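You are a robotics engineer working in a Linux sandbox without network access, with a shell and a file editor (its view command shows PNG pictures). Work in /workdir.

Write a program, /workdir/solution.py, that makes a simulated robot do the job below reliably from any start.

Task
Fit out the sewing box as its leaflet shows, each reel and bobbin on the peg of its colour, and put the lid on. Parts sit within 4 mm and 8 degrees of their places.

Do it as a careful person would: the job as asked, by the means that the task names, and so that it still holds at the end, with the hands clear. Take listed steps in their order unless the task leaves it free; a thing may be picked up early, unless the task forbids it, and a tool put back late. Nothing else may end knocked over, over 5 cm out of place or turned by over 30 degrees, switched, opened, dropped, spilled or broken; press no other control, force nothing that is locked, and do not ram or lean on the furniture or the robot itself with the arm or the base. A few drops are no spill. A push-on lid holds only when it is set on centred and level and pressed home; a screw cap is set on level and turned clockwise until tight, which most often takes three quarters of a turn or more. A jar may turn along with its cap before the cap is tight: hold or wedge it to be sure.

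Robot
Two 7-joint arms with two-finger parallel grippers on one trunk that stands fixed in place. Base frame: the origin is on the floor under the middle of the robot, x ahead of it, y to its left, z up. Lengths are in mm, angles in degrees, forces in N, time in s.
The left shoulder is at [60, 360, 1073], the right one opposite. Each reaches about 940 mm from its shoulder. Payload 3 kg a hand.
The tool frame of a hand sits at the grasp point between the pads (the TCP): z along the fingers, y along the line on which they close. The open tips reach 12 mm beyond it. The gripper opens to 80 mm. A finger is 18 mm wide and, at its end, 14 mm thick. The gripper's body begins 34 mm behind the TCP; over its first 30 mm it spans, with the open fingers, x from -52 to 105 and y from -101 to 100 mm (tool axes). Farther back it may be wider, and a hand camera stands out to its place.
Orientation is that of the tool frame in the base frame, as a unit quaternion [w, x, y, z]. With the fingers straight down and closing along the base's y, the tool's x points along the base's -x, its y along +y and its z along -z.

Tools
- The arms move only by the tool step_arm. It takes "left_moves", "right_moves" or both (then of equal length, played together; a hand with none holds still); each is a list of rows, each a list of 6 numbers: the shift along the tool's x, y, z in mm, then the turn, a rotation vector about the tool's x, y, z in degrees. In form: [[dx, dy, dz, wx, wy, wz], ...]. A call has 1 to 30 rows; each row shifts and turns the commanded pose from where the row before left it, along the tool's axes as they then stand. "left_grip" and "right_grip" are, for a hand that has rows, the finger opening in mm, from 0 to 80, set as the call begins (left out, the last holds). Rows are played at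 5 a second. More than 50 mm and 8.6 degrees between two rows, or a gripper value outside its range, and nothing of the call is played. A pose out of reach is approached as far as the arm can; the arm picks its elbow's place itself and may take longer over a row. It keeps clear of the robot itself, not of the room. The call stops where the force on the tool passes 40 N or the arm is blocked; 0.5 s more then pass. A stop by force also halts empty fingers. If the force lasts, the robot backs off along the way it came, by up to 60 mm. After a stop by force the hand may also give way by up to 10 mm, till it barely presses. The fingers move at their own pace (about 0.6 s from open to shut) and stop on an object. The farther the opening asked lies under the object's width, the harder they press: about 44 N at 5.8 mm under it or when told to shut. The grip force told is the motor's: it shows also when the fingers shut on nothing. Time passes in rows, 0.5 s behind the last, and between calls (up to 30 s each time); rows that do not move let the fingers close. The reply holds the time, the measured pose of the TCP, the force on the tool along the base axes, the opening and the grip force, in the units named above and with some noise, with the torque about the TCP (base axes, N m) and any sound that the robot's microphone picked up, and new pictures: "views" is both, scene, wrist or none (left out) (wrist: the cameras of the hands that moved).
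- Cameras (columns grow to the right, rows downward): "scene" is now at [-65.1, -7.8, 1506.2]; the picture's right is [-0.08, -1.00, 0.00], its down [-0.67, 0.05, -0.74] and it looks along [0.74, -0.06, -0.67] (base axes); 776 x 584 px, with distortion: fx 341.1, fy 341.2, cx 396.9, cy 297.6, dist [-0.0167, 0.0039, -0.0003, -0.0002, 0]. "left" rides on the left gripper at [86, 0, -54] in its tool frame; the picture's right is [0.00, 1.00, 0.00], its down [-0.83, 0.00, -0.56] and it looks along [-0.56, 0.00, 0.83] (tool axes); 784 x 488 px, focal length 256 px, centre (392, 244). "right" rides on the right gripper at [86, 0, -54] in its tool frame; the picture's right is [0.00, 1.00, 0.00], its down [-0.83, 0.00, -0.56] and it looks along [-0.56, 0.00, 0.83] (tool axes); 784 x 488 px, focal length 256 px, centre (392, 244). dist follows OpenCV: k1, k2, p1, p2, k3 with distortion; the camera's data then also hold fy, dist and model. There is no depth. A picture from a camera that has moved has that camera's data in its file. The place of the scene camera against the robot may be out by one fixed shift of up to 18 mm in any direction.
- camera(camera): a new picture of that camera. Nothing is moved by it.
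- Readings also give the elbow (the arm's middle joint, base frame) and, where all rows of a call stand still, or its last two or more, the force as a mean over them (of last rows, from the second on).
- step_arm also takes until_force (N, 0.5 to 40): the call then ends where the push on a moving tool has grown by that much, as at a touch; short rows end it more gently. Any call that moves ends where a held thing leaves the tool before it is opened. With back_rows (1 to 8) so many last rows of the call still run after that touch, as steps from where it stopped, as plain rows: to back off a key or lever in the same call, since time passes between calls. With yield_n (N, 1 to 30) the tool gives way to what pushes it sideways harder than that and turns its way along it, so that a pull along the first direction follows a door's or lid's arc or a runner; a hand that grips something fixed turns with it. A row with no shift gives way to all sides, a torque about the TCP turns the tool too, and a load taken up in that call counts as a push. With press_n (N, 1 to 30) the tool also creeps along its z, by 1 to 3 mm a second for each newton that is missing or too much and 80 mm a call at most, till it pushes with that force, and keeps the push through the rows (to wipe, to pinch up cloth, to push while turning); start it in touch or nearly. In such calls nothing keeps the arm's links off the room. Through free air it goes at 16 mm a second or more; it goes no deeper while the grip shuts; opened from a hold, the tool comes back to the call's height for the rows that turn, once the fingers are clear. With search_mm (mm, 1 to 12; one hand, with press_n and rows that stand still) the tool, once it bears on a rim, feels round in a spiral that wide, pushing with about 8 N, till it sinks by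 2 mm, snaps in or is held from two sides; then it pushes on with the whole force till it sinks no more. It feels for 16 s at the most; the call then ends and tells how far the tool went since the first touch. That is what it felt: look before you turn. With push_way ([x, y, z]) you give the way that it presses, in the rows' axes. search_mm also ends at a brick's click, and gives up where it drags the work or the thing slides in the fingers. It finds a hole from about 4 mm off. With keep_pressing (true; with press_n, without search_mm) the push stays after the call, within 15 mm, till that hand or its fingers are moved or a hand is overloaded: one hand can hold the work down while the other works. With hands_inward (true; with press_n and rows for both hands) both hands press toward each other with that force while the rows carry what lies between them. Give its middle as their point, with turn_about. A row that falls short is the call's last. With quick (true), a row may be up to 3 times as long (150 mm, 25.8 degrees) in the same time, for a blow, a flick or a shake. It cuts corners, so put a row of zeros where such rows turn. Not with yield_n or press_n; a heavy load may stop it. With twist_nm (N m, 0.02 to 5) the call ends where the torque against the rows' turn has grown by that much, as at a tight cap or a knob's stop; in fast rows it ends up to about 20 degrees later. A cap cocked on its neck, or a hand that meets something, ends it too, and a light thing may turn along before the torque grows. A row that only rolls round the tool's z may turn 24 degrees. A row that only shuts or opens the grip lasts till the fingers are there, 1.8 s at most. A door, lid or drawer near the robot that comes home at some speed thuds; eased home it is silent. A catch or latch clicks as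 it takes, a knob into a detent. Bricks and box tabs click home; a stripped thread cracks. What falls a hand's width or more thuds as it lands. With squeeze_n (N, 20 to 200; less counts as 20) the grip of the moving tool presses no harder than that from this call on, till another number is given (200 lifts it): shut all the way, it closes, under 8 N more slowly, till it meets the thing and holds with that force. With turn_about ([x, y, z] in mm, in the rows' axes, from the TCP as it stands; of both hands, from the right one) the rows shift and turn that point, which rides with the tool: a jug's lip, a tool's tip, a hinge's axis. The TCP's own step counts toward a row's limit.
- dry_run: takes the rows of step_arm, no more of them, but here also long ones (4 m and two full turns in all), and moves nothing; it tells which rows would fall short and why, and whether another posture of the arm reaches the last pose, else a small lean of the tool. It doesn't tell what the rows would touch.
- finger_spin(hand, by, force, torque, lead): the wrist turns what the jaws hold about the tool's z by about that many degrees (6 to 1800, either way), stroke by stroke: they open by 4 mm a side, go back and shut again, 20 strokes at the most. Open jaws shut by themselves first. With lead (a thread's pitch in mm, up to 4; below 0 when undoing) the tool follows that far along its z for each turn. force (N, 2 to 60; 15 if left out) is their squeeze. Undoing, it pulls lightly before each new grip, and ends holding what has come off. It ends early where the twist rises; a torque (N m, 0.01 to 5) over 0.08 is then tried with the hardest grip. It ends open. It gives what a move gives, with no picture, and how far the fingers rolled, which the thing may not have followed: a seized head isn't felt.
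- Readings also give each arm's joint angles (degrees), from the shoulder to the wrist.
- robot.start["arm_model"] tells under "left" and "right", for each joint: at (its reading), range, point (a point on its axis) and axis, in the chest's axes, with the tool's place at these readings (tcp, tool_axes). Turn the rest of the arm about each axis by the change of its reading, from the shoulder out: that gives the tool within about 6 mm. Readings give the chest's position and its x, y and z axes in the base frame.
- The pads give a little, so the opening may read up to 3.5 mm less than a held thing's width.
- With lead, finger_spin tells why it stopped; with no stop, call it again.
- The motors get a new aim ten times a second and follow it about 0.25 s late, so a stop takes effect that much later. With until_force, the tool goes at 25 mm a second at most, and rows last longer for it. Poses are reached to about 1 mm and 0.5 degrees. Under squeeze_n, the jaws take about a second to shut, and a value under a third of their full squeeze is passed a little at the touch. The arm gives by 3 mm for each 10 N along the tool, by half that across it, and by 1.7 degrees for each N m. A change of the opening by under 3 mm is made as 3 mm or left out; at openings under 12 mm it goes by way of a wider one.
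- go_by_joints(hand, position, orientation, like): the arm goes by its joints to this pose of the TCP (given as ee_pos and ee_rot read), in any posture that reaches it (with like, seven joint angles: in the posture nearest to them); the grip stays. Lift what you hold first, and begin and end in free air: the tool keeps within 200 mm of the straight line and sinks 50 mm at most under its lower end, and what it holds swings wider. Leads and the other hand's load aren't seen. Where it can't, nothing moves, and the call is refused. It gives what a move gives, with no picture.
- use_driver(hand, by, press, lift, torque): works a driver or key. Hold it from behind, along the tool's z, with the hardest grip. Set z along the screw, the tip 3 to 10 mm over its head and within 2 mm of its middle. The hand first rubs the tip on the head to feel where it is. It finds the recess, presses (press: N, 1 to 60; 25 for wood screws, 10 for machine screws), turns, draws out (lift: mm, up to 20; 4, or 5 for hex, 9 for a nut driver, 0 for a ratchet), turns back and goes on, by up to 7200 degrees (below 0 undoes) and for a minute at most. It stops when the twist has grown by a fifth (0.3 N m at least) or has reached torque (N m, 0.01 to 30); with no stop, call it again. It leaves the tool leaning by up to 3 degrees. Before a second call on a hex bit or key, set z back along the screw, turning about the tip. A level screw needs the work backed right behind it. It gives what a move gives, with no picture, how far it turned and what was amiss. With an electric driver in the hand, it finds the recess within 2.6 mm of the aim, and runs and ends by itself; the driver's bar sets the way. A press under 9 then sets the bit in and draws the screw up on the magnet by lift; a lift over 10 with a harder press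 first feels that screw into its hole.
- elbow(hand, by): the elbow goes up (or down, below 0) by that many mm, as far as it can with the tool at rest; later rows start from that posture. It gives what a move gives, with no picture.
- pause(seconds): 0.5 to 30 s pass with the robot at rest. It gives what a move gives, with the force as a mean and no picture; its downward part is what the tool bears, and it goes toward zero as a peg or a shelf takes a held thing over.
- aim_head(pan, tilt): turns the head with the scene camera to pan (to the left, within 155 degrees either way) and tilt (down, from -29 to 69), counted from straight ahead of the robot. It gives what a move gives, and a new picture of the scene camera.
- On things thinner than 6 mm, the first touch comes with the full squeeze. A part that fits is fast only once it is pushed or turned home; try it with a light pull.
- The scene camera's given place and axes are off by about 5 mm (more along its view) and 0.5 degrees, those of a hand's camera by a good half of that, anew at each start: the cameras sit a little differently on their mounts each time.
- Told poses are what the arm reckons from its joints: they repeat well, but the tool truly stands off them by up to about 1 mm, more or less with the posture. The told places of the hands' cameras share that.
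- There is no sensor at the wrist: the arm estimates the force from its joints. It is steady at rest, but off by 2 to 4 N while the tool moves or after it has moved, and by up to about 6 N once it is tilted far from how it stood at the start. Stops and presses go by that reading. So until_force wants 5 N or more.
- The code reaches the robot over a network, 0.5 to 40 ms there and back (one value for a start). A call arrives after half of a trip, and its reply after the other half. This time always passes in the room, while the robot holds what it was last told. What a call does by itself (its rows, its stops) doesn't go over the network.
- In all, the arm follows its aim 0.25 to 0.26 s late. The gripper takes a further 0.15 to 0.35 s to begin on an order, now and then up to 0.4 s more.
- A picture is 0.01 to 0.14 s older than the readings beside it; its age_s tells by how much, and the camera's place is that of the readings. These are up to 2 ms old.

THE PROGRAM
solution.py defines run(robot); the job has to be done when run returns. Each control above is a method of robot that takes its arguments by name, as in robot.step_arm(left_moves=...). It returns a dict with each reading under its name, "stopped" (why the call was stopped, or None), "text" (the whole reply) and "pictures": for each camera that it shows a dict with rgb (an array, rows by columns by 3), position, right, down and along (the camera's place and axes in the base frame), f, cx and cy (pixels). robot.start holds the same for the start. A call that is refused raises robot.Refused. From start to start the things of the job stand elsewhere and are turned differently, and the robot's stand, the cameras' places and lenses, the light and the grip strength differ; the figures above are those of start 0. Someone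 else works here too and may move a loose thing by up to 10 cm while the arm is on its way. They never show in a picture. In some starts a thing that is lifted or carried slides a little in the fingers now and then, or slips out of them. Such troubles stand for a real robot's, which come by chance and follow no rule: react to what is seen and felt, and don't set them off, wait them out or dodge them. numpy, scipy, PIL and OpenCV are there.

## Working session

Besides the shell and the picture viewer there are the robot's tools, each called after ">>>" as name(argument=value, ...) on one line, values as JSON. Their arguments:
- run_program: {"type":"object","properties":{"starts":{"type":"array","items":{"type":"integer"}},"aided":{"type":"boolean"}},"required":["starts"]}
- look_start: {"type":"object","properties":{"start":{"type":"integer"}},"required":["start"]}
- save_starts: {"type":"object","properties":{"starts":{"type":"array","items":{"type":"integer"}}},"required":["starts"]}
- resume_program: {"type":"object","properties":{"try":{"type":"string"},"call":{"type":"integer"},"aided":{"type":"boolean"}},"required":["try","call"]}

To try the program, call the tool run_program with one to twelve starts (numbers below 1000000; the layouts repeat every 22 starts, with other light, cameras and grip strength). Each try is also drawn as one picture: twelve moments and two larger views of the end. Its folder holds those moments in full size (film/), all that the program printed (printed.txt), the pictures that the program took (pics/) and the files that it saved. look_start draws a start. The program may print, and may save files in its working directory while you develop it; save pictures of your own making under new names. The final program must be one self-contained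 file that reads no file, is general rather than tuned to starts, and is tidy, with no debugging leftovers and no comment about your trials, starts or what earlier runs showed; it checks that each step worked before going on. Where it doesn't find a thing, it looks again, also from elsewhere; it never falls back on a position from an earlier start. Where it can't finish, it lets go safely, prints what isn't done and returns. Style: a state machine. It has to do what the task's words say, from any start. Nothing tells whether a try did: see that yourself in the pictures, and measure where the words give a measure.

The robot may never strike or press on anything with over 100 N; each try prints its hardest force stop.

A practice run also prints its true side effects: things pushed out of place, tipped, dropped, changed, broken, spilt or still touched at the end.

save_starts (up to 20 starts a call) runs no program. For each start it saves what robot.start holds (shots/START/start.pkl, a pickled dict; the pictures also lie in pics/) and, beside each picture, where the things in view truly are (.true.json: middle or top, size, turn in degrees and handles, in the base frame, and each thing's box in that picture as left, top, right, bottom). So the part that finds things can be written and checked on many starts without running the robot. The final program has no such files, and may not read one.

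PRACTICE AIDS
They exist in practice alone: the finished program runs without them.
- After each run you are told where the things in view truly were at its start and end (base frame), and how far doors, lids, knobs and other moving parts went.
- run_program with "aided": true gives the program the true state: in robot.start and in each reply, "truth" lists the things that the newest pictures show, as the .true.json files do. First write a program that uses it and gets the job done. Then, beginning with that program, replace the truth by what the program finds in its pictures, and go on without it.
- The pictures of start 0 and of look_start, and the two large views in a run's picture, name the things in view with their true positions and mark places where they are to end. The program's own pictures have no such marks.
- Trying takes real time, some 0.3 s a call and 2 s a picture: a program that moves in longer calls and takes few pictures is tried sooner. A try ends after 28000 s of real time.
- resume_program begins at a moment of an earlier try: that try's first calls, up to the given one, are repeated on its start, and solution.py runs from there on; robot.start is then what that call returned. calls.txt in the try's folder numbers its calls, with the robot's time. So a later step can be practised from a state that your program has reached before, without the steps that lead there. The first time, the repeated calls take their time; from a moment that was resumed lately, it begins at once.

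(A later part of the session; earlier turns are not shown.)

>>> run_program(starts=[0,1,2,3,4,5,6,7,8,9,10], aided=true)

```text
start 0: the program ran to its end; ended at 48 s after 25 calls; force stops 0; side effects: none; picture: runs/008_start0/film.png
truly, at the start (base frame, mm): long divider middle [701.0, 200.0, 755.0], turned -87.0 degrees; short divider middle [633.0, 196.0, 755.0], turned -87.0 degrees; short divider middle [667.0, 198.0, 755.0], turned -87.0 degrees; peg rack middle [640.0, -37.0, 773.0], turned -89.0 degrees; cotton reel middle [835.0, -348.0, 758.0], turned 84.0 degrees; plastic bobbin middle [597.0, -234.0, 746.0], turned 128.0 degrees; cotton reel middle [698.0, -186.0, 758.0], turned 100.0 degrees; plastic bobbin middle [638.0, -382.0, 746.0], turned 62.0 degrees; cotton reel middle [717.0, -343.0, 758.0], turned 64.0 degrees; plastic bobbin middle [621.0, -188.0, 746.0], turned 79.0 degrees; cotton reel middle [688.0, -283.0, 758.0], turned 83.0 degrees; plastic bobbin middle [632.0, -330.0, 746.0], turned 64.0 degrees; brass thimble middle [811.0, -287.0, 751.0], turned 53.0 degrees; needle case middle [776.0, -358.0, 768.0], turned 65.0 degrees; felt pincushion middle [899.0, -289.0, 758.0], turned -93.0 degrees; round tape measure middle [762.0, -202.0, 750.0], turned -78.0 degrees
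truly, at the end (base frame, mm): long divider middle [701.0, 200.0, 755.0], turned -87.0 degrees; short divider middle [633.0, 196.0, 755.0], turned -87.0 degrees; short divider middle [667.0, 198.0, 755.0], turned -87.0 degrees; peg rack middle [640.0, -37.0, 773.0], turned -89.0 degrees; cotton reel middle [835.0, -348.0, 758.0], turned 84.0 degrees; plastic bobbin middle [597.0, -234.0, 746.0], turned 128.0 degrees; cotton reel middle [698.0, -186.0, 758.0], turned 100.0 degrees; plastic bobbin middle [638.0, -382.0, 746.0], turned 62.0 degrees; cotton reel middle [717.0, -343.0, 758.0], turned 64.0 degrees; plastic bobbin middle [621.0, -188.0, 746.0], turned 79.0 degrees; cotton reel middle [688.0, -283.0, 758.0], turned 83.0 degrees; plastic bobbin middle [632.0, -330.0, 746.0], turned 64.0 degrees; brass thimble middle [811.0, -287.0, 751.0], turned 53.0 degrees; needle case middle [776.0, -358.0, 768.0], turned 65.0 degrees; felt pincushion middle [899.0, -289.0, 758.0], turned -93.0 degrees; round tape measure middle [762.0, -202.0, 750.0], turned -78.0 degrees
left go [ 536.  420. 1006.] err [ 0.1 -0.4  0.1] rot [ 0.   -0.23 -0.23] None [3.0, -7.0, -10.1, 136.9, -1.6, 49.8, -6.1] 13.6
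left go [703.1  67.7 926. ] err [0.5 0.4 0.2] rot [ 0.37  0.18 -0.06] None [21.2, 36.6, 4.0, 87.1, -3.1, 56.7, 11.2] 16.1
left go [815.9  34.3 918.7] err [-0.5  0.1 -0.6] rot [ 0.22 -0.02 -0.14] None [22.6, 51.0, 1.5, 69.7, -6.5, 39.8, 12.5] 18.3
left go [773.2  48.8 900.1] err [-0.2 -0.3  0.5] rot [-0.14 -0.21 -0.18] None [6.0, 49.6, 21.9, 75.7, -6.6, 47.2, -47.0] 21.3
left go [773.3  34.  928.7] err [-0.2  0.1  0.4] rot [-0.19  0.2   0.09] None [35.8, 45.3, -12.3, 77.4, -8.3, 44.8, 53.3] 25.3
left go [ 500  420 1020] err [0.6 0.7 0.7] rot [-0.11 -0.23 -0.34] None [14.3, -15.1, -21.8, 142.1, -6.9, 52.0, -2.8] 29.4
right go [ 536. -420. 1006.] err [-0.2 -0.2 -0.2] rot [0.11 0.11 0.  ] None [-3.7, -6.8, -3.5, 136.8, -0.4, 50.1, -6.9] 31.1
right go [703.1 -67.7 926. ] err [ 0.  -0.5 -0.2] rot [-0.01  0.11 -0.3 ] None [17.1, 36.8, 9.1, 87.4, -6.5, 56.5, 13.3] 33.6
right go [815.9 -34.3 918.7] err [ 0.2 -1.6  0.7] rot [0.01 0.13 0.07] None [19.5, 51.1, 5.9, 69.4, -10.9, 40.3, 14.5] 36.4
right go [773.2 -48.8 900.1] err [-0.5 -0.4 -0.4] rot [0.22 0.24 0.4 ] None [3.2, 50.7, 26.0, 75.4, -10.6, 47.9, -45.2] 40.1
right go [773.3 -34.  928.7] err [-0.6 -0.6 -0.2] rot [-0.02  0.35 -0.13] None [32.8, 45.0, -8.2, 77.2, -12.3, 45.4, 55.4] 44.2
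right go [ 500 -420 1020] err [-0.3 -1.   0.8] rot [ 0.34 -0.23  0.23] None [7.6, -14.7, -15.3, 142.3, -4.4, 51.9, -4.8] 48.2

start 1: the program ran to its end; ended at 47 s after 25 calls; force stops 0; side effects: none; picture: runs/008_start1/film.png
truly, at the start (base frame, mm): long divider middle [711.0, 246.0, 755.0], turned -87.0 degrees; short divider middle [643.0, 243.0, 755.0], turned -87.0 degrees; short divider middle [677.0, 245.0, 755.0], turned -87.0 degrees; peg rack middle [665.0, -30.0, 773.0], turned -94.0 degrees; cotton reel middle [720.0, -288.0, 758.0], turned 113.0 degrees; plastic bobbin middle [589.0, -206.0, 746.0], turned 82.0 degrees; cotton reel middle [603.0, -99.0, 758.0], turned 61.0 degrees; plastic bobbin middle [628.0, -365.0, 746.0], turned 64.0 degrees; cotton reel middle [733.0, -380.0, 758.0], turned 117.0 degrees; plastic bobbin middle [572.0, -168.0, 746.0], turned 91.0 degrees; cotton reel middle [671.0, -252.0, 758.0], turned 100.0 degrees; plastic bobbin middle [650.0, -300.0, 746.0], turned 124.0 degrees; brass thimble middle [768.0, -323.0, 751.0], turned 114.0 degrees; needle case middle [804.0, -330.0, 768.0], turned 89.0 degrees; felt pincushion middle [922.0, -319.0, 758.0], turned -121.0 degrees; round tape measure middle [765.0, -221.0, 750.0], turned -105.0 degrees
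truly, at the end (base frame, mm): long divider middle [711.0, 246.0, 755.0], turned -87.0 degrees; short divider middle [643.0, 243.0, 755.0], turned -87.0 degrees; short divider middle [677.0, 245.0, 755.0], turned -87.0 degrees; peg rack middle [665.0, -30.0, 773.0], turned -94.0 degrees; cotton reel middle [720.0, -288.0, 758.0], turned 113.0 degrees; plastic bobbin middle [589.0, -206.0, 746.0], turned 82.0 degrees; cotton reel middle [603.0, -99.0, 758.0], turned 61.0 degrees; plastic bobbin middle [628.0, -365.0, 746.0], turned 64.0 degrees; cotton reel middle [733.0, -380.0, 758.0], turned 117.0 degrees; plastic bobbin middle [572.0, -168.0, 746.0], turned 91.0 degrees; cotton reel middle [671.0, -252.0, 758.0], turned 100.0 degrees; plastic bobbin middle [650.0, -300.0, 746.0], turned 124.0 degrees; brass thimble middle [768.0, -323.0, 751.0], turned 114.0 degrees; needle case middle [804.0, -330.0, 768.0], turned 89.0 degrees; felt pincushion middle [922.0, -319.0, 758.0], turned -121.0 degrees; round tape measure middle [765.0, -221.0, 750.0], turned -105.0 degrees
left go [ 536.  420. 1006.] err [-0.7  0.   0.1] rot [ 0.11 -0.11 -0.11] None [4.1, -7.1, -11.2, 137.0, -1.9, 49.9, -5.9] 14.1
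left go [703.1  67.7 926. ] err [ 0.2 -0.6  1. ] rot [0.36 0.07 0.18] None [24.0, 36.5, 0.7, 87.2, -0.8, 56.5, 10.2] 16.7
left go [815.9  34.3 918.7] err [-0.8 -0.1  1.9] rot [ 0.04  0.23 -0.29] None [24.3, 51.0, -0.9, 69.2, -3.4, 40.4, 10.8] 18.7
left go [773.2  48.8 900.1] err [ 0.1 -0.7  0.3] rot [-0.13 -0.22 -0.28] None [7.9, 49.1, 19.3, 75.7, -3.9, 47.0, -48.3] 21.8
left go [773.3  34.  928.7] err [-0.2  0.3  0.7] rot [-0.05 -0.03  0.23] None [37.9, 45.6, -15.1, 77.5, -5.9, 44.6, 52.5] 25.9
left go [ 500  420 1020] err [-0.5  0.3  0.6] rot [-0.11  0.   -0.23] None [15.5, -15.4, -22.9, 142.2, -7.3, 52.3, -2.3] 29.9
right go [ 536. -420. 1006.] err [-0.2 -0.1 -0.3] rot [ 0.11 -0.23  0.34] None [-3.4, -6.9, -3.8, 137.0, -0.5, 49.7, -7.2] 31.0
right go [703.1 -67.7 926. ] err [-0.8 -0.7 -1. ] rot [-0.03  0.23  0.17] None [17.2, 36.7, 9.0, 87.7, -6.4, 56.4, 12.9] 33.8
right go [815.9 -34.3 918.7] err [-1.2 -0.2  0.9] rot [0.01 0.01 0.18] None [19.7, 51.0, 5.7, 69.5, -10.8, 40.3, 14.5] 35.9
right go [773.2 -48.8 900.1] err [-0.3 -0.2 -0.4] rot [-0.16 -0.    0.29] None [3.5, 50.6, 25.6, 75.5, -10.7, 47.7, -45.0] 38.9
right go [773.3 -34.  928.7] err [-0.2 -0.6 -0.5] rot [ 0.1   0.33 -0.11] None [32.9, 45.1, -8.3, 77.1, -12.1, 45.3, 55.3] 43.0
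right go [ 500 -420 1020] err [-0.1 -1.   0.4] rot [ 0.11 -0.23  0.23] None [7.9, -14.7, -15.6, 142.3, -4.8, 51.8, -4.4] 47.0

start 2: the program ran to its end; ended at 49 s after 25 calls; force stops 0; side effects: none; picture: runs/008_start2/film.png
truly, at the start (base frame, mm): long divider middle [711.0, 285.0, 755.0], turned -94.0 degrees; short divider middle [643.0, 290.0, 755.0], turned -94.0 degrees; short divider middle [677.0, 287.0, 755.0], turned -94.0 degrees; peg rack middle [637.0, 86.0, 773.0], turned -80.0 degrees; cotton reel middle [838.0, -277.0, 758.0], turned 85.0 degrees; plastic bobbin middle [667.0, -231.0, 746.0], turned 86.0 degrees; cotton reel middle [667.0, -165.0, 758.0], turned 89.0 degrees; plastic bobbin middle [657.0, -336.0, 746.0], turned 68.0 degrees; cotton reel middle [729.0, -395.0, 758.0], turned 61.0 degrees; plastic bobbin middle [689.0, -111.0, 746.0], turned 100.0 degrees; cotton reel middle [721.0, -243.0, 758.0], turned 110.0 degrees; plastic bobbin middle [597.0, -219.0, 746.0], turned 107.0 degrees; brass thimble middle [672.0, -295.0, 751.0], turned 109.0 degrees; needle case middle [787.0, -357.0, 768.0], turned 123.0 degrees; felt pincushion middle [846.0, -340.0, 758.0], turned -95.0 degrees; round tape measure middle [791.0, -179.0, 750.0], turned -85.0 degrees
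truly, at the end (base frame, mm): long divider middle [711.0, 285.0, 755.0], turned -94.0 degrees; short divider middle [643.0, 290.0, 755.0], turned -94.0 degrees; short divider middle [677.0, 287.0, 755.0], turned -94.0 degrees; peg rack middle [637.0, 86.0, 773.0], turned -80.0 degrees; cotton reel middle [838.0, -277.0, 758.0], turned 85.0 degrees; plastic bobbin middle [667.0, -231.0, 746.0], turned 86.0 degrees; cotton reel middle [667.0, -165.0, 758.0], turned 89.0 degrees; plastic bobbin middle [657.0, -336.0, 746.0], turned 68.0 degrees; cotton reel middle [729.0, -395.0, 758.0], turned 61.0 degrees; plastic bobbin middle [689.0, -111.0, 746.0], turned 100.0 degrees; cotton reel middle [721.0, -243.0, 758.0], turned 110.0 degrees; plastic bobbin middle [597.0, -219.0, 746.0], turned 107.0 degrees; brass thimble middle [672.0, -295.0, 751.0], turned 109.0 degrees; needle case middle [787.0, -357.0, 768.0], turned 123.0 degrees; felt pincushion middle [846.0, -340.0, 758.0], turned -95.0 degrees; round tape measure middle [791.0, -179.0, 750.0], turned -85.0 degrees
left go [ 536.  420. 1006.] err [0.  0.  0.6] rot [ 0.23 -0.11  0.  ] None [-1.5, -6.9, -5.6, 136.8, -1.1, 50.0, -6.4] 13.5
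left go [703.1  67.7 926. ] err [0.2 0.1 0.4] rot [ 0.11 -0.01  0.05] None [18.4, 36.6, 7.5, 87.4, -5.5, 56.3, 12.6] 16.9
left go [815.9  34.3 918.7] err [0.1 0.5 0.6] rot [0.34 0.33 0.11] None [20.7, 51.2, 4.4, 69.0, -9.6, 40.8, 14.1] 19.1
left go [773.2  48.8 900.1] err [-0.1  0.4  0. ] rot [ 0.13  0.15 -0.31] None [4.2, 50.3, 24.5, 75.3, -9.4, 47.9, -45.7] 22.2
left go [773.3  34.  928.7] err [-0.3  0.4 -0.6] rot [ 0.22  0.04 -0.08] None [33.9, 45.1, -9.6, 77.4, -11.4, 45.0, 54.9] 27.1
left go [ 500  420 1020] err [1.1 0.3 0.4] rot [-0.23  0.23 -0.34] None [9.3, -14.4, -16.8, 141.8, -5.0, 52.3, -4.2] 31.9
right go [ 536. -420. 1006.] err [ 0.1 -0.4  0. ] rot [0.11 0.11 0.11] None [-4.9, -6.7, -2.3, 136.7, -0.3, 50.1, -7.1] 33.0
right go [703.1 -67.7 926. ] err [-0.4  0.2 -0.7] rot [-0.13  0.1   0.06] None [16.4, 36.8, 10.1, 87.5, -7.3, 56.4, 13.4] 35.7
right go [815.9 -34.3 918.7] err [-0.9  0.1  1.7] rot [ 0.1   0.5  -0.03] None [19.1, 51.2, 6.8, 69.0, -11.6, 40.9, 15.0] 37.8
right go [773.2 -48.8 900.1] err [-0.2 -0.3  0. ] rot [-0.02 -0.18  0.18] None [2.8, 50.7, 26.5, 75.7, -11.6, 47.4, -44.4] 40.8
right go [773.3 -34.  928.7] err [-0.7  0.1  0.1] rot [-0.01 -0.24 -0.12] None [32.4, 44.7, -7.7, 77.7, -13.3, 44.8, 56.2] 44.9
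right go [ 500 -420 1020] err [ 0.  -1.   0.5] rot [0.   0.11 0.11] None [6.9, -14.4, -14.5, 142.0, -4.5, 52.2, -4.5] 49.1

start 3: the program ran to its end; ended at 49 s after 25 calls; force stops 0; side effects: none; picture: runs/008_start3/film.png
truly, at the start (base frame, mm): long divider middle [672.0, 271.0, 755.0], turned -95.0 degrees; short divider middle [605.0, 277.0, 755.0], turned -95.0 degrees; short divider middle [639.0, 274.0, 755.0], turned -95.0 degrees; peg rack middle [661.0, 13.0, 773.0], turned -86.0 degrees; cotton reel middle [718.0, -293.0, 758.0], turned 62.0 degrees; plastic bobbin middle [596.0, -109.0, 746.0], turned 53.0 degrees; cotton reel middle [833.0, -253.0, 758.0], turned 91.0 degrees; plastic bobbin middle [616.0, -240.0, 746.0], turned 68.0 degrees; cotton reel middle [731.0, -368.0, 758.0], turned 95.0 degrees; plastic bobbin middle [639.0, -133.0, 746.0], turned 97.0 degrees; cotton reel middle [684.0, -219.0, 758.0], turned 114.0 degrees; plastic bobbin middle [647.0, -294.0, 746.0], turned 119.0 degrees; brass thimble middle [766.0, -270.0, 751.0], turned 79.0 degrees; needle case middle [792.0, -323.0, 768.0], turned 88.0 degrees; felt pincushion middle [915.0, -300.0, 758.0], turned -74.0 degrees; round tape measure middle [784.0, -188.0, 750.0], turned -107.0 degrees
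truly, at the end (base frame, mm): long divider middle [672.0, 271.0, 755.0], turned -95.0 degrees; short divider middle [605.0, 277.0, 755.0], turned -95.0 degrees; short divider middle [639.0, 274.0, 755.0], turned -95.0 degrees; peg rack middle [661.0, 13.0, 773.0], turned -86.0 degrees; cotton reel middle [718.0, -293.0, 758.0], turned 62.0 degrees; plastic bobbin middle [596.0, -109.0, 746.0], turned 53.0 degrees; cotton reel middle [833.0, -253.0, 758.0], turned 91.0 degrees; plastic bobbin middle [616.0, -240.0, 746.0], turned 68.0 degrees; cotton reel middle [731.0, -368.0, 758.0], turned 95.0 degrees; plastic bobbin middle [639.0, -133.0, 746.0], turned 97.0 degrees; cotton reel middle [684.0, -219.0, 758.0], turned 114.0 degrees; plastic bobbin middle [647.0, -294.0, 746.0], turned 119.0 degrees; brass thimble middle [766.0, -270.0, 751.0], turned 79.0 degrees; needle case middle [792.0, -323.0, 768.0], turned 88.0 degrees; felt pincushion middle [915.0, -300.0, 758.0], turned -74.0 degrees; round tape measure middle [784.0, -188.0, 750.0], turned -107.0 degrees
left go [ 536.  420. 1006.] err [0.8 0.2 0. ] rot [-0.34  0.   -0.34] None [5.6, -6.8, -12.8, 136.6, -1.6, 50.1, -6.3] 14.3
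left go [703.1  67.7 926. ] err [ 0.   0.2 -0.7] rot [ 0.1  -0.13 -0.06] None [24.9, 36.3, -0.6, 87.7, 0.3, 55.9, 9.2] 17.2
left go [815.9  34.3 918.7] err [-0.4 -0.1 -0.6] rot [-0.12  0.14 -0.09] None [25.2, 51.0, -2.2, 69.6, -2.0, 39.8, 10.4] 19.5
left go [773.2  48.8 900.1] err [-0.7  0.1  0. ] rot [ 0.   -0.03 -0.29] None [8.8, 48.8, 18.0, 75.7, -2.7, 47.2, -49.0] 22.7
left go [773.3  34.  928.7] err [-0.2  0.7  0.1] rot [ 0.11 -0.09  0.01] None [38.8, 45.7, -16.3, 77.7, -4.9, 44.4, 51.7] 26.8
left go [ 500  420 1020] err [1.5 0.3 0.3] rot [ 0.   -0.23  0.  ] None [19.4, -15.6, -26.7, 142.0, -8.8, 52.2, -1.1] 31.7
right go [ 536. -420. 1006.] err [-0.5 -0.3 -0.5] rot [ 0.   -0.11  0.23] None [-5.5, -6.9, -1.8, 137.0, -0.2, 49.8, -7.3] 32.8
right go [703.1 -67.7 926. ] err [-1.   0.4 -0.2] rot [-0.36  0.07 -0.05] None [16.2, 36.8, 10.4, 87.5, -7.7, 56.6, 13.9] 35.4
right go [815.9 -34.3 918.7] err [-0.8 -0.4 -0.8] rot [-0.17  0.35  0.26] None [18.9, 51.3, 7.1, 69.2, -12.2, 40.8, 15.0] 37.6
right go [773.2 -48.8 900.1] err [-1.  -0.6 -0.3] rot [-0.   -0.03  0.29] None [2.5, 50.7, 26.9, 75.9, -11.9, 47.6, -44.4] 40.8
right go [773.3 -34.  928.7] err [-1.1 -0.1 -0.2] rot [ 0.08  0.11 -0.22] None [32.1, 44.8, -7.2, 77.5, -13.4, 45.1, 56.2] 44.9
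right go [ 500 -420 1020] err [-0.2 -0.5  0.3] rot [0.11 0.11 0.23] None [6.4, -14.5, -14.1, 142.2, -4.3, 52.1, -4.7] 49.0

start 4: the program ran to its end; ended at 46 s after 25 calls; force stops 0; side effects: none; picture: runs/008_start4/film.png
truly, at the start (base frame, mm): long divider middle [696.0, 258.0, 755.0], turned -83.0 degrees; short divider middle [629.0, 249.0, 755.0], turned -83.0 degrees; short divider middle [663.0, 254.0, 755.0], turned -83.0 degrees; peg rack middle [610.0, -34.0, 773.0], turned -100.0 degrees; cotton reel middle [721.0, -304.0, 758.0], turned 58.0 degrees; plastic bobbin middle [590.0, -190.0, 746.0], turned 67.0 degrees; cotton reel middle [682.0, -78.0, 758.0], turned 110.0 degrees; plastic bobbin middle [695.0, -362.0, 746.0], turned 88.0 degrees; cotton reel middle [752.0, -387.0, 758.0], turned 108.0 degrees; plastic bobbin middle [748.0, -231.0, 746.0], turned 79.0 degrees; cotton reel middle [701.0, -248.0, 758.0], turned 67.0 degrees; plastic bobbin middle [643.0, -299.0, 746.0], turned 73.0 degrees; brass thimble middle [683.0, -177.0, 751.0], turned 118.0 degrees; needle case middle [805.0, -329.0, 768.0], turned 112.0 degrees; felt pincushion middle [921.0, -298.0, 758.0], turned -87.0 degrees; round tape measure middle [823.0, -205.0, 750.0], turned -110.0 degrees
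truly, at the end (base frame, mm): long divider middle [696.0, 258.0, 755.0], turned -83.0 degrees; short divider middle [629.0, 249.0, 755.0], turned -83.0 degrees; short divider middle [663.0, 254.0, 755.0], turned -83.0 degrees; peg rack middle [610.0, -34.0, 773.0], turned -100.0 degrees; cotton reel middle [721.0, -304.0, 758.0], turned 58.0 degrees; plastic bobbin middle [590.0, -190.0, 746.0], turned 67.0 degrees; cotton reel middle [682.0, -78.0, 758.0], turned 110.0 degrees; plastic bobbin middle [695.0, -362.0, 746.0], turned 88.0 degrees; cotton reel middle [752.0, -387.0, 758.0], turned 108.0 degrees; plastic bobbin middle [748.0, -231.0, 746.0], turned 79.0 degrees; cotton reel middle [701.0, -248.0, 758.0], turned 67.0 degrees; plastic bobbin middle [643.0, -299.0, 746.0], turned 73.0 degrees; brass thimble middle [683.0, -177.0, 751.0], turned 118.0 degrees; needle case middle [805.0, -329.0, 768.0], turned 112.0 degrees; felt pincushion middle [921.0, -298.0, 758.0], turned -87.0 degrees; round tape measure middle [823.0, -205.0, 750.0], turned -110.0 degrees
left go [ 536.  420. 1006.] err [ 0.2  0.2 -0.2] rot [-0.11  0.11 -0.11] None [2.2, -6.8, -9.3, 136.7, -1.4, 50.1, -6.2] 13.2
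left go [703.1  67.7 926. ] err [ 0.4 -0.4  0.1] rot [ 0.24  0.08 -0.17] None [20.8, 36.7, 4.7, 87.0, -3.6, 56.7, 11.3] 15.8
left go [815.9  34.3 918.7] err [-1.  -0.7  1.6] rot [-0.06  0.49 -0.19] None [22.1, 51.1, 2.4, 69.1, -6.8, 40.6, 12.5] 17.8
left go [773.2  48.8 900.1] err [-0.5 -1.1  0.1] rot [ 0.29  0.2  -0.15] None [6.0, 49.9, 22.2, 75.2, -7.2, 47.9, -46.3] 20.8
left go [773.3  34.  928.7] err [0.3 0.3 0.4] rot [ 0.09  0.14 -0.1 ] None [35.5, 45.4, -11.9, 77.2, -8.9, 45.1, 53.6] 24.8
left go [ 500  420 1020] err [0.9 0.  0.3] rot [-0.11 -0.11 -0.34] None [14.5, -15.1, -21.9, 142.1, -6.9, 52.1, -2.8] 28.9
right go [ 536. -420. 1006.] err [ 0.1 -0.9 -0.4] rot [-0.11  0.11  0.  ] None [-1.6, -6.8, -5.6, 136.7, -1.0, 50.0, -6.5] 30.0
right go [703.1 -67.7 926. ] err [-0.3 -0.6 -0.9] rot [ 0.    0.   -0.07] None [18.3, 36.5, 7.6, 87.8, -5.4, 56.0, 12.6] 32.6
right go [815.9 -34.3 918.7] err [-0.1 -0.8 -0.7] rot [ 0.04  0.38 -0.28] None [20.5, 51.3, 4.5, 69.1, -9.5, 40.5, 14.2] 34.8
right go [773.2 -48.8 900.1] err [-0.5  0.  -1. ] rot [0.23 0.26 0.24] None [4.1, 50.4, 24.7, 75.4, -9.4, 47.7, -45.6] 37.9
right go [773.3 -34.  928.7] err [ 0.2 -0.8 -0.4] rot [-0.11  0.02  0.1 ] None [33.8, 45.1, -9.6, 77.4, -11.3, 44.9, 54.8] 42.0
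right go [ 500 -420 1020] err [ 0.1 -0.5  0.6] rot [ 0.   -0.34  0.11] None [9.3, -14.9, -16.9, 142.4, -5.4, 51.7, -3.8] 46.0

start 5: the program ran to its end; ended at 50 s after 25 calls; force stops 0; side effects: none; picture: runs/008_start5/film.png
truly, at the start (base frame, mm): long divider middle [679.0, 250.0, 755.0], turned -82.0 degrees; short divider middle [611.0, 241.0, 755.0], turned -82.0 degrees; short divider middle [645.0, 245.0, 755.0], turned -82.0 degrees; peg rack middle [620.0, 6.0, 773.0], turned -88.0 degrees; cotton reel middle [745.0, -343.0, 758.0], turned 91.0 degrees; plastic bobbin middle [614.0, -247.0, 746.0], turned 88.0 degrees; cotton reel middle [674.0, -116.0, 758.0], turned 91.0 degrees; plastic bobbin middle [617.0, -356.0, 746.0], turned 104.0 degrees; cotton reel middle [716.0, -298.0, 758.0], turned 101.0 degrees; plastic bobbin middle [629.0, -192.0, 746.0], turned 99.0 degrees; cotton reel middle [699.0, -205.0, 758.0], turned 69.0 degrees; plastic bobbin middle [663.0, -267.0, 746.0], turned 104.0 degrees; brass thimble middle [772.0, -301.0, 751.0], turned 95.0 degrees; needle case middle [826.0, -355.0, 768.0], turned 65.0 degrees; felt pincushion middle [848.0, -291.0, 758.0], turned -101.0 degrees; round tape measure middle [781.0, -208.0, 750.0], turned -81.0 degrees
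truly, at the end (base frame, mm): long divider middle [679.0, 250.0, 755.0], turned -82.0 degrees; short divider middle [611.0, 241.0, 755.0], turned -82.0 degrees; short divider middle [645.0, 245.0, 755.0], turned -82.0 degrees; peg rack middle [620.0, 6.0, 773.0], turned -88.0 degrees; cotton reel middle [745.0, -343.0, 758.0], turned 91.0 degrees; plastic bobbin middle [614.0, -247.0, 746.0], turned 88.0 degrees; cotton reel middle [674.0, -116.0, 758.0], turned 91.0 degrees; plastic bobbin middle [617.0, -356.0, 746.0], turned 104.0 degrees; cotton reel middle [716.0, -298.0, 758.0], turned 101.0 degrees; plastic bobbin middle [629.0, -192.0, 746.0], turned 99.0 degrees; cotton reel middle [699.0, -205.0, 758.0], turned 69.0 degrees; plastic bobbin middle [663.0, -267.0, 746.0], turned 104.0 degrees; brass thimble middle [772.0, -301.0, 751.0], turned 95.0 degrees; needle case middle [826.0, -355.0, 768.0], turned 65.0 degrees; felt pincushion middle [848.0, -291.0, 758.0], turned -101.0 degrees; round tape measure middle [781.0, -208.0, 750.0], turned -81.0 degrees
left go [ 536.  420. 1006.] err [-0.1  0.  -0.3] rot [ 0.11 -0.23 -0.11] None [7.1, -7.1, -14.1, 137.0, -2.3, 49.8, -5.5] 13.8
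left go [703.1  67.7 926. ] err [0.  0.2 0.8] rot [-0.01 -0.11  0.18] None [25.6, 36.2, -1.5, 87.7, 1.0, 56.0, 9.1] 17.1
left go [815.9  34.3 918.7] err [-0.3 -0.2 -0.8] rot [ 0.27  0.22 -0.24] None [25.7, 51.2, -2.9, 69.3, -1.4, 40.1, 9.9] 20.0
left go [773.2  48.8 900.1] err [-0.1 -0.5  0.4] rot [ 0.   -0.03 -0.29] None [9.3, 48.8, 17.4, 75.5, -2.0, 47.2, -49.3] 23.0
left go [773.3  34.  928.7] err [-0.1 -0.4  0. ] rot [-0.28  0.07  0.07] None [39.0, 45.9, -16.7, 77.5, -4.0, 44.5, 51.3] 27.0
left go [ 500  420 1020] err [0.5 0.3 0.3] rot [-0.23 -0.34 -0.34] None [19.6, -15.8, -27.0, 142.2, -8.6, 52.0, -1.6] 31.0
right go [ 536. -420. 1006.] err [ 0.  -0.3  0. ] rot [-0.23  0.11 -0.11] None [-5.4, -6.8, -1.7, 136.7, -0.6, 50.2, -6.7] 32.1
right go [703.1 -67.7 926. ] err [-0.1 -2.  -0.1] rot [-0.11 -0.01  0.06] None [15.9, 36.6, 10.4, 87.8, -7.6, 56.2, 13.6] 35.4
right go [815.9 -34.3 918.7] err [-0.7 -0.9 -0.5] rot [-0.19  0.12 -0.1 ] None [19.0, 51.2, 6.8, 69.5, -12.3, 40.5, 15.5] 38.3
right go [773.2 -48.8 900.1] err [ 0.3 -0.1  0. ] rot [0.04 0.13 0.22] None [2.6, 51.0, 26.9, 75.1, -11.8, 48.1, -44.4] 41.3
right go [773.3 -34.  928.7] err [-0.1 -0.9  0.1] rot [ 0.08  0.11 -0.22] None [32.0, 44.9, -7.2, 77.3, -13.4, 45.2, 56.1] 45.4
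right go [ 500 -420 1020] err [ 0.5 -0.8  0.5] rot [ 0.    0.11 -0.23] None [6.4, -14.4, -14.0, 142.0, -4.4, 52.1, -4.3] 50.1

start 6: the program ran to its end; ended at 48 s after 25 calls; force stops 0; side effects: none; picture: runs/008_start6/film.png
truly, at the start (base frame, mm): long divider middle [697.0, 272.0, 755.0], turned -81.0 degrees; short divider middle [630.0, 261.0, 755.0], turned -81.0 degrees; short divider middle [664.0, 266.0, 755.0], turned -81.0 degrees; peg rack middle [678.0, -27.0, 773.0], turned -80.0 degrees; cotton reel middle [698.0, -293.0, 758.0], turned 81.0 degrees; plastic bobbin middle [592.0, -261.0, 746.0], turned 115.0 degrees; cotton reel middle [576.0, -83.0, 758.0], turned 87.0 degrees; plastic bobbin middle [726.0, -402.0, 746.0], turned 85.0 degrees; cotton reel middle [701.0, -348.0, 758.0], turned 102.0 degrees; plastic bobbin middle [652.0, -202.0, 746.0], turned 120.0 degrees; cotton reel middle [608.0, -137.0, 758.0], turned 102.0 degrees; plastic bobbin middle [768.0, -372.0, 746.0], turned 68.0 degrees; brass thimble middle [712.0, -219.0, 751.0], turned 65.0 degrees; needle case middle [784.0, -327.0, 768.0], turned 54.0 degrees; felt pincushion middle [904.0, -327.0, 758.0], turned -102.0 degrees; round tape measure middle [773.0, -187.0, 750.0], turned -110.0 degrees
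truly, at the end (base frame, mm): long divider middle [697.0, 272.0, 755.0], turned -81.0 degrees; short divider middle [630.0, 261.0, 755.0], turned -81.0 degrees; short divider middle [664.0, 266.0, 755.0], turned -81.0 degrees; peg rack middle [678.0, -27.0, 773.0], turned -80.0 degrees; cotton reel middle [698.0, -293.0, 758.0], turned 81.0 degrees; plastic bobbin middle [592.0, -261.0, 746.0], turned 115.0 degrees; cotton reel middle [576.0, -83.0, 758.0], turned 87.0 degrees; plastic bobbin middle [726.0, -402.0, 746.0], turned 85.0 degrees; cotton reel middle [701.0, -348.0, 758.0], turned 102.0 degrees; plastic bobbin middle [652.0, -202.0, 746.0], turned 120.0 degrees; cotton reel middle [608.0, -137.0, 758.0], turned 102.0 degrees; plastic bobbin middle [768.0, -372.0, 746.0], turned 68.0 degrees; brass thimble middle [712.0, -219.0, 751.0], turned 65.0 degrees; needle case middle [784.0, -327.0, 768.0], turned 54.0 degrees; felt pincushion middle [904.0, -327.0, 758.0], turned -102.0 degrees; round tape measure middle [773.0, -187.0, 750.0], turned -110.0 degrees
left go [ 536.  420. 1006.] err [-0.1  0.4 -0.2] rot [0. 0. 0.] None [7.2, -7.0, -14.3, 136.8, -2.2, 49.9, -5.6] 14.5
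left go [703.1  67.7 926. ] err [-0.7  1.  -0.2] rot [ 0.23 -0.03  0.3 ] None [26.2, 36.2, -2.1, 87.8, 1.3, 56.0, 9.0] 17.0
left go [815.9  34.3 918.7] err [ 0.2  0.9 -0.5] rot [ 0.01  0.26 -0.05] None [25.9, 51.1, -3.3, 69.4, -0.6, 40.0, 9.5] 19.2
left go [773.2  48.8 900.1] err [-0.3  1.   0.3] rot [-0.05 -0.28 -0.17] None [9.5, 48.5, 16.8, 76.0, -1.5, 46.8, -49.5] 22.2
left go [773.3  34.  928.7] err [0.1 1.  0.6] rot [-0.19  0.2   0.09] None [39.3, 45.9, -17.2, 77.5, -3.5, 44.6, 50.9] 26.3
left go [ 500  420 1020] err [0.3 1.2 0.4] rot [-0.23  0.11 -0.11] None [21.3, -15.9, -28.7, 141.9, -9.3, 52.5, -0.9] 30.3
right go [ 536. -420. 1006.] err [-0.6 -0.3  0. ] rot [ 0.   -0.11 -0.11] None [-4.5, -7.0, -2.7, 137.0, -0.4, 49.8, -6.8] 31.6
right go [703.1 -67.7 926. ] err [-0.2 -0.4 -0.1] rot [-0.37  0.18 -0.07] None [16.8, 36.8, 9.6, 87.2, -7.2, 56.8, 13.6] 34.1
right go [815.9 -34.3 918.7] err [-0.6 -0.5 -0.3] rot [-0.09 -0.11  0.15] None [19.3, 51.0, 6.3, 69.8, -11.6, 39.8, 14.9] 36.5
right go [773.2 -48.8 900.1] err [-0.3 -1.2 -0.2] rot [0.04 0.15 0.06] None [2.9, 50.7, 26.2, 75.5, -11.2, 47.8, -44.7] 39.6
right go [773.3 -34.  928.7] err [-0.2 -0.8 -0.4] rot [ 0.12  0.21 -0.33] None [32.5, 45.0, -7.8, 77.2, -12.7, 45.4, 55.8] 43.6
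right go [ 500 -420 1020] err [-0.5 -0.5  0.5] rot [ 0.11 -0.11  0.34] None [7.2, -14.7, -14.8, 142.3, -4.5, 51.9, -4.6] 47.7

start 7: the program ran to its end; ended at 47 s after 25 calls; force stops 0; side effects: none; picture: runs/008_start7/film.png
truly, at the start (base frame, mm): long divider middle [714.0, 262.0, 755.0], turned -93.0 degrees; short divider middle [646.0, 266.0, 755.0], turned -93.0 degrees; short divider middle [680.0, 264.0, 755.0], turned -93.0 degrees; peg rack middle [667.0, 33.0, 773.0], turned -91.0 degrees; cotton reel middle [707.0, -288.0, 758.0], turned 105.0 degrees; plastic bobbin middle [653.0, -231.0, 746.0], turned 59.0 degrees; cotton reel middle [576.0, -94.0, 758.0], turned 81.0 degrees; plastic bobbin middle [652.0, -347.0, 746.0], turned 127.0 degrees; cotton reel middle [704.0, -382.0, 758.0], turned 52.0 degrees; plastic bobbin middle [607.0, -182.0, 746.0], turned 120.0 degrees; cotton reel middle [698.0, -217.0, 758.0], turned 92.0 degrees; plastic bobbin middle [603.0, -297.0, 746.0], turned 56.0 degrees; brass thimble middle [775.0, -283.0, 751.0], turned 75.0 degrees; needle case middle [805.0, -357.0, 768.0], turned 82.0 degrees; felt pincushion middle [885.0, -284.0, 758.0], turned -126.0 degrees; round tape measure middle [779.0, -200.0, 750.0], turned -78.0 degrees
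truly, at the end (base frame, mm): long divider middle [714.0, 262.0, 755.0], turned -93.0 degrees; short divider middle [646.0, 266.0, 755.0], turned -93.0 degrees; short divider middle [680.0, 264.0, 755.0], turned -93.0 degrees; peg rack middle [667.0, 33.0, 773.0], turned -91.0 degrees; cotton reel middle [707.0, -288.0, 758.0], turned 105.0 degrees; plastic bobbin middle [653.0, -231.0, 746.0], turned 59.0 degrees; cotton reel middle [576.0, -94.0, 758.0], turned 81.0 degrees; plastic bobbin middle [652.0, -347.0, 746.0], turned 127.0 degrees; cotton reel middle [704.0, -382.0, 758.0], turned 52.0 degrees; plastic bobbin middle [607.0, -182.0, 746.0], turned 120.0 degrees; cotton reel middle [698.0, -217.0, 758.0], turned 92.0 degrees; plastic bobbin middle [603.0, -297.0, 746.0], turned 56.0 degrees; brass thimble middle [775.0, -283.0, 751.0], turned 75.0 degrees; needle case middle [805.0, -357.0, 768.0], turned 82.0 degrees; felt pincushion middle [885.0, -284.0, 758.0], turned -126.0 degrees; round tape measure middle [779.0, -200.0, 750.0], turned -78.0 degrees
left go [ 536.  420. 1006.] err [-0.2 -0.4  0. ] rot [-0.11  0.11 -0.23] None [3.2, -6.9, -10.2, 136.8, -1.5, 50.1, -6.2] 13.6
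left go [703.1  67.7 926. ] err [0.4 0.4 0.3] rot [ 0.16  0.33 -0.06] None [21.2, 36.7, 4.0, 87.0, -2.9, 56.8, 10.9] 16.1
left go [815.9  34.3 918.7] err [-0.8 -0.4 -0.4] rot [ 0.15  0.35 -0.15] None [22.7, 51.1, 1.6, 69.3, -6.3, 40.4, 12.3] 18.4
left go [773.2  48.8 900.1] err [-0.6 -0.7  0.3] rot [ 0.05  0.07 -0.21] None [6.3, 49.6, 21.7, 75.6, -6.5, 47.4, -46.8] 21.4
left go [773.3  34.  928.7] err [-0.2 -0.2  0.3] rot [ 0.22  0.04 -0.08] None [37.3, 45.6, -14.3, 77.4, -6.7, 44.8, 52.4] 25.5
left go [ 500  420 1020] err [0.2 0.5 0.1] rot [-0.11 -0.11 -0.23] None [14.6, -15.2, -22.1, 142.2, -7.1, 52.0, -2.6] 29.6
right go [ 536. -420. 1006.] err [-0.3 -0.3 -0.4] rot [ 0.23 -0.23  0.23] None [-3.0, -6.9, -4.2, 137.0, -0.4, 49.8, -7.1] 30.8
right go [703.1 -67.7 926. ] err [-1.2 -0.5 -1. ] rot [-0.03  0.23  0.06] None [17.4, 36.6, 8.7, 87.7, -6.2, 56.4, 13.0] 33.5
right go [815.9 -34.3 918.7] err [-1.  -0.3 -1.2] rot [0.14 0.03 0.08] None [19.9, 51.0, 5.5, 69.9, -10.6, 39.8, 14.6] 35.7
right go [773.2 -48.8 900.1] err [-0.9 -0.2 -0.9] rot [-0.09 -0.1   0.28] None [3.6, 50.4, 25.4, 75.8, -10.5, 47.5, -45.1] 38.8
right go [773.3 -34.  928.7] err [ 0.  -0.3 -0.6] rot [ 0.02 -0.11 -0.1 ] None [33.2, 44.9, -8.8, 77.6, -12.2, 44.7, 55.5] 42.9
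right go [ 500 -420 1020] err [ 0.2 -0.9  0. ] rot [ 0.23 -0.23  0.11] None [8.2, -14.6, -15.9, 142.3, -4.8, 51.8, -4.4] 47.0

start 8: the program ran to its end; ended at 47 s after 25 calls; force stops 0; side effects: none; picture: runs/008_start8/film.png
truly, at the start (base frame, mm): long divider middle [658.0, 286.0, 755.0], turned -77.0 degrees; short divider middle [592.0, 270.0, 755.0], turned -77.0 degrees; short divider middle [625.0, 278.0, 755.0], turned -77.0 degrees; peg rack middle [640.0, 13.0, 773.0], turned -80.0 degrees; cotton reel middle [716.0, -291.0, 758.0], turned 85.0 degrees; plastic bobbin middle [587.0, -254.0, 746.0], turned 71.0 degrees; cotton reel middle [706.0, -168.0, 758.0], turned 109.0 degrees; plastic bobbin middle [645.0, -249.0, 746.0], turned 112.0 degrees; cotton reel middle [829.0, -405.0, 758.0], turned 61.0 degrees; plastic bobbin middle [590.0, -178.0, 746.0], turned 115.0 degrees; cotton reel middle [712.0, -245.0, 758.0], turned 125.0 degrees; plastic bobbin middle [640.0, -330.0, 746.0], turned 120.0 degrees; brass thimble middle [763.0, -296.0, 751.0], turned 86.0 degrees; needle case middle [847.0, -279.0, 768.0], turned 108.0 degrees; felt pincushion middle [845.0, -335.0, 758.0], turned -86.0 degrees; round tape measure middle [784.0, -224.0, 750.0], turned -86.0 degrees
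truly, at the end (base frame, mm): long divider middle [658.0, 286.0, 755.0], turned -77.0 degrees; short divider middle [592.0, 270.0, 755.0], turned -77.0 degrees; short divider middle [625.0, 278.0, 755.0], turned -77.0 degrees; peg rack middle [640.0, 13.0, 773.0], turned -80.0 degrees; cotton reel middle [716.0, -291.0, 758.0], turned 85.0 degrees; plastic bobbin middle [587.0, -254.0, 746.0], turned 71.0 degrees; cotton reel middle [706.0, -168.0, 758.0], turned 109.0 degrees; plastic bobbin middle [645.0, -249.0, 746.0], turned 112.0 degrees; cotton reel middle [829.0, -405.0, 758.0], turned 61.0 degrees; plastic bobbin middle [590.0, -178.0, 746.0], turned 115.0 degrees; cotton reel middle [712.0, -245.0, 758.0], turned 125.0 degrees; plastic bobbin middle [640.0, -330.0, 746.0], turned 120.0 degrees; brass thimble middle [763.0, -296.0, 751.0], turned 86.0 degrees; needle case middle [847.0, -279.0, 768.0], turned 108.0 degrees; felt pincushion middle [845.0, -335.0, 758.0], turned -86.0 degrees; round tape measure middle [784.0, -224.0, 750.0], turned -86.0 degrees
left go [ 536.  420. 1006.] err [-0.3 -0.1  0.3] rot [0.23 0.   0.  ] None [2.6, -7.0, -9.6, 136.8, -1.8, 50.1, -5.8] 13.8
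left go [703.1  67.7 926. ] err [-0.8  0.9 -0.2] rot [0.27 0.31 0.07] None [20.9, 36.5, 4.4, 87.4, -3.3, 56.6, 11.4] 16.3
left go [815.9  34.3 918.7] err [-1.  -0.2 -0.1] rot [ 0.29 -0.01  0.12] None [22.6, 50.9, 1.7, 69.6, -6.9, 40.0, 13.0] 18.5
left go [773.2  48.8 900.1] err [-0.7  0.6  0.1] rot [-0.14 -0.21 -0.18] None [5.7, 49.4, 22.2, 76.2, -6.9, 46.8, -46.8] 21.6
left go [773.3  34.  928.7] err [-0.3  0.7 -0.3] rot [-0.02  0.   -0.01] None [35.6, 45.2, -12.1, 77.6, -8.9, 44.6, 53.8] 25.7
left go [ 500  420 1020] err [-0.6  0.7  1. ] rot [ 0.11 -0.23 -0.23] None [14.1, -15.4, -21.6, 142.3, -7.2, 52.0, -2.6] 29.8
right go [ 536. -420. 1006.] err [-0.2 -0.4  0.2] rot [-0.11  0.11  0.  ] None [-6.4, -6.8, -0.8, 136.7, -0.3, 50.1, -7.0] 30.9
right go [703.1 -67.7 926. ] err [ 0.9 -1.   0.5] rot [-0.45 -0.06 -0.41] None [15.6, 37.0, 11.1, 87.2, -8.4, 56.8, 14.4] 33.4
right go [815.9 -34.3 918.7] err [-0.6 -0.8  0.2] rot [-0.26  0.34  0.13] None [18.5, 51.3, 7.6, 69.2, -13.0, 40.9, 15.5] 35.6
right go [773.2 -48.8 900.1] err [-0.1 -0.6  0.9] rot [-0.05  0.09  0.05] None [2.2, 51.0, 27.4, 75.3, -12.5, 48.1, -44.0] 38.7
right go [773.3 -34.  928.7] err [ 0.8 -1.1  0.2] rot [ 0.1   0.1  -0.33] None [30.2, 44.9, -4.8, 76.9, -15.7, 45.7, 57.2] 42.8
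right go [ 500 -420 1020] err [ 0.5 -1.  -0.3] rot [ 0.11 -0.23  0.11] None [3.7, -14.4, -11.5, 142.3, -3.4, 51.6, -5.4] 46.9

start 9: the program ran to its end; ended at 49 s after 25 calls; force stops 0; side effects: none; picture: runs/008_start9/film.png
truly, at the start (base frame, mm): long divider middle [681.0, 236.0, 755.0], turned -111.0 degrees; short divider middle [618.0, 261.0, 755.0], turned -111.0 degrees; short divider middle [649.0, 248.0, 755.0], turned -111.0 degrees; peg rack middle [630.0, -5.0, 773.0], turned -101.0 degrees; cotton reel middle [590.0, -236.0, 758.0], turned 74.0 degrees; plastic bobbin middle [683.0, -313.0, 746.0], turned 80.0 degrees; cotton reel middle [691.0, -170.0, 758.0], turned 94.0 degrees; plastic bobbin middle [592.0, -362.0, 746.0], turned 76.0 degrees; cotton reel middle [773.0, -391.0, 758.0], turned 67.0 degrees; plastic bobbin middle [592.0, -153.0, 746.0], turned 57.0 degrees; cotton reel middle [682.0, -257.0, 758.0], turned 115.0 degrees; plastic bobbin middle [577.0, -309.0, 746.0], turned 88.0 degrees; brass thimble middle [844.0, -292.0, 751.0], turned 121.0 degrees; needle case middle [738.0, -298.0, 768.0], turned 94.0 degrees; felt pincushion middle [941.0, -303.0, 758.0], turned -65.0 degrees; round tape measure middle [773.0, -222.0, 750.0], turned -109.0 degrees
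truly, at the end (base frame, mm): long divider middle [681.0, 236.0, 755.0], turned -111.0 degrees; short divider middle [618.0, 261.0, 755.0], turned -111.0 degrees; short divider middle [649.0, 248.0, 755.0], turned -111.0 degrees; peg rack middle [630.0, -5.0, 773.0], turned -101.0 degrees; cotton reel middle [590.0, -236.0, 758.0], turned 74.0 degrees; plastic bobbin middle [683.0, -313.0, 746.0], turned 80.0 degrees; cotton reel middle [691.0, -170.0, 758.0], turned 94.0 degrees; plastic bobbin middle [592.0, -362.0, 746.0], turned 76.0 degrees; cotton reel middle [773.0, -391.0, 758.0], turned 67.0 degrees; plastic bobbin middle [592.0, -153.0, 746.0], turned 57.0 degrees; cotton reel middle [682.0, -257.0, 758.0], turned 115.0 degrees; plastic bobbin middle [577.0, -309.0, 746.0], turned 88.0 degrees; brass thimble middle [844.0, -292.0, 751.0], turned 121.0 degrees; needle case middle [738.0, -298.0, 768.0], turned 94.0 degrees; felt pincushion middle [941.0, -303.0, 758.0], turned -65.0 degrees; round tape measure middle [773.0, -222.0, 750.0], turned -109.0 degrees
left go [ 536.  420. 1006.] err [ 0.1 -0.1  0.2] rot [-0.11 -0.11 -0.23] None [5.9, -7.1, -13.0, 136.9, -1.9, 49.9, -6.0] 14.1
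left go [703.1  67.7 926. ] err [-0.2  0.7  0.7] rot [ 0.21 -0.14  0.07] None [25.3, 36.1, -1.0, 87.9, 0.5, 55.9, 9.3] 17.4
left go [815.9  34.3 918.7] err [-0.3  0.1  1.1] rot [0.07 0.   0.07] None [25.5, 51.0, -2.6, 69.4, -1.8, 39.9, 10.4] 20.2
left go [773.2  48.8 900.1] err [-0.1 -0.3  1. ] rot [ 0.09 -0.1  -0.28] None [9.0, 48.7, 17.7, 75.7, -2.4, 47.1, -49.1] 23.3
left go [773.3  34.  928.7] err [-0.1 -0.7  0.8] rot [0.32 0.06 0.05] None [39.0, 46.0, -16.5, 77.0, -4.6, 45.1, 51.6] 27.3
left go [ 500  420 1020] err [-0.3  0.4  1.6] rot [ 0.11 -0.11  0.11] None [20.2, -16.0, -27.4, 142.1, -9.3, 52.5, -0.6] 31.6
right go [ 536. -420. 1006.] err [-0.2 -1.1  0.1] rot [ 0.11  0.11 -0.11] None [-4.2, -6.8, -3.1, 136.8, -0.3, 50.1, -7.0] 32.7
right go [703.1 -67.7 926. ] err [-0.1 -1.2 -0.3] rot [-0.34 -0.04 -0.18] None [16.9, 36.6, 9.4, 87.7, -7.2, 56.3, 13.7] 35.2
right go [815.9 -34.3 918.7] err [-0.2 -1.1 -1.1] rot [-0.1   0.13  0.03] None [19.5, 51.3, 6.1, 69.3, -11.5, 40.4, 15.0] 37.4
right go [773.2 -48.8 900.1] err [-0.3 -2.  -0.4] rot [-0.14  0.05 -0.12] None [3.1, 50.5, 26.0, 75.7, -11.2, 47.6, -44.4] 40.5
right go [773.3 -34.  928.7] err [-0.2 -1.2 -0.4] rot [ 0.15 -0.02 -0.08] None [32.5, 44.8, -8.0, 77.6, -12.7, 44.8, 55.8] 44.5
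right go [ 500 -420 1020] err [-0.6 -1.7  0.3] rot [ 0.   -0.11  0.  ] None [7.4, -14.7, -15.1, 142.3, -4.8, 51.9, -4.3] 48.7

start 10: the program ran to its end; ended at 47 s after 25 calls; force stops 0; side effects: none; picture: runs/008_start10/film.png
truly, at the start (base frame, mm): long divider middle [653.0, 240.0, 755.0], turned -96.0 degrees; short divider middle [585.0, 247.0, 755.0], turned -96.0 degrees; short divider middle [619.0, 244.0, 755.0], turned -96.0 degrees; peg rack middle [660.0, -24.0, 773.0], turned -86.0 degrees; cotton reel middle [695.0, -298.0, 758.0], turned 112.0 degrees; plastic bobbin middle [654.0, -244.0, 746.0], turned 66.0 degrees; cotton reel middle [699.0, -171.0, 758.0], turned 101.0 degrees; plastic bobbin middle [579.0, -357.0, 746.0], turned 85.0 degrees; cotton reel middle [699.0, -373.0, 758.0], turned 99.0 degrees; plastic bobbin middle [710.0, -237.0, 746.0], turned 118.0 degrees; cotton reel middle [584.0, -125.0, 758.0], turned 80.0 degrees; plastic bobbin middle [581.0, -254.0, 746.0], turned 99.0 degrees; brass thimble middle [783.0, -280.0, 751.0], turned 125.0 degrees; needle case middle [797.0, -339.0, 768.0], turned 65.0 degrees; felt pincushion middle [899.0, -297.0, 758.0], turned -120.0 degrees; round tape measure middle [791.0, -195.0, 750.0], turned -111.0 degrees
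truly, at the end (base frame, mm): long divider middle [653.0, 240.0, 755.0], turned -96.0 degrees; short divider middle [585.0, 247.0, 755.0], turned -96.0 degrees; short divider middle [619.0, 244.0, 755.0], turned -96.0 degrees; peg rack middle [660.0, -24.0, 773.0], turned -86.0 degrees; cotton reel middle [695.0, -298.0, 758.0], turned 112.0 degrees; plastic bobbin middle [654.0, -244.0, 746.0], turned 66.0 degrees; cotton reel middle [699.0, -171.0, 758.0], turned 101.0 degrees; plastic bobbin middle [579.0, -357.0, 746.0], turned 85.0 degrees; cotton reel middle [699.0, -373.0, 758.0], turned 99.0 degrees; plastic bobbin middle [710.0, -237.0, 746.0], turned 118.0 degrees; cotton reel middle [584.0, -125.0, 758.0], turned 80.0 degrees; plastic bobbin middle [581.0, -254.0, 746.0], turned 99.0 degrees; brass thimble middle [783.0, -280.0, 751.0], turned 125.0 degrees; needle case middle [797.0, -339.0, 768.0], turned 65.0 degrees; felt pincushion middle [899.0, -297.0, 758.0], turned -120.0 degrees; round tape measure middle [791.0, -195.0, 750.0], turned -111.0 degrees
left go [ 536.  420. 1006.] err [ 0.   0.7 -0.8] rot [ 0.   -0.23 -0.34] None [6.4, -7.0, -13.5, 136.9, -2.2, 49.7, -6.0] 14.3
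left go [703.1  67.7 926. ] err [-0.4  0.3 -0.3] rot [0.26 0.2  0.18] None [25.3, 36.5, -1.0, 87.3, 0.6, 56.5, 9.3] 16.8
left go [815.9  34.3 918.7] err [-1.   0.2 -1.1] rot [ 0.02  0.37 -0.06] None [25.4, 51.0, -2.5, 69.6, -1.7, 40.0, 10.2] 19.0
left go [773.2  48.8 900.1] err [-0.9  0.3 -0.7] rot [-0.14 -0.23 -0.34] None [8.9, 48.7, 17.8, 76.1, -2.4, 46.7, -49.2] 22.0
left go [773.3  34.  928.7] err [-0.6 -0.3 -0.7] rot [-0.28  0.07  0.07] None [38.8, 45.7, -16.4, 77.8, -4.4, 44.2, 51.5] 26.1
left go [ 500  420 1020] err [0.7 1.  0.4] rot [-0.11  0.   -0.11] None [20.2, -15.6, -27.6, 141.9, -8.9, 52.4, -1.1] 30.3
right go [ 536. -420. 1006.] err [ 0.  -0.3  0.2] rot [ 0.11 -0.11  0.34] None [-3.8, -6.8, -3.5, 136.8, -0.3, 50.0, -7.3] 31.4
right go [703.1 -67.7 926. ] err [-0.8 -0.6  0. ] rot [-0.23 -0.03 -0.07] None [17.1, 36.6, 9.2, 87.7, -6.8, 56.3, 13.3] 33.9
right go [815.9 -34.3 918.7] err [-0.6  0.1 -0.5] rot [-0.22  0.34 -0.09] None [19.7, 51.3, 5.9, 69.2, -11.1, 40.7, 14.8] 36.1
right go [773.2 -48.8 900.1] err [ 0.  -0.9 -0.7] rot [0.07 0.29 0.24] None [3.2, 50.8, 25.9, 75.2, -10.7, 48.0, -44.9] 39.1
right go [773.3 -34.  928.7] err [-0.5  0.3  0.5] rot [ 0.09 -0.13  0.14] None [32.8, 44.7, -8.1, 77.7, -12.7, 44.6, 55.5] 43.2
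right go [ 500 -420 1020] err [-0.3 -0.5  0.5] rot [0.23 0.11 0.23] None [7.6, -14.6, -15.2, 142.1, -4.5, 52.2, -4.7] 47.2
```

```bash
cd /workdir; ls runs; df -h . | tail -1
```

```text
002_start1
004_start0
005_start0
006_start0
007_start0
008_start0
008_start1
008_start10
008_start2
008_start3
008_start4
008_start5
008_start6
008_start7
008_start8
008_start9
/dev/vda        252G  2.0G   80G   3% /
```

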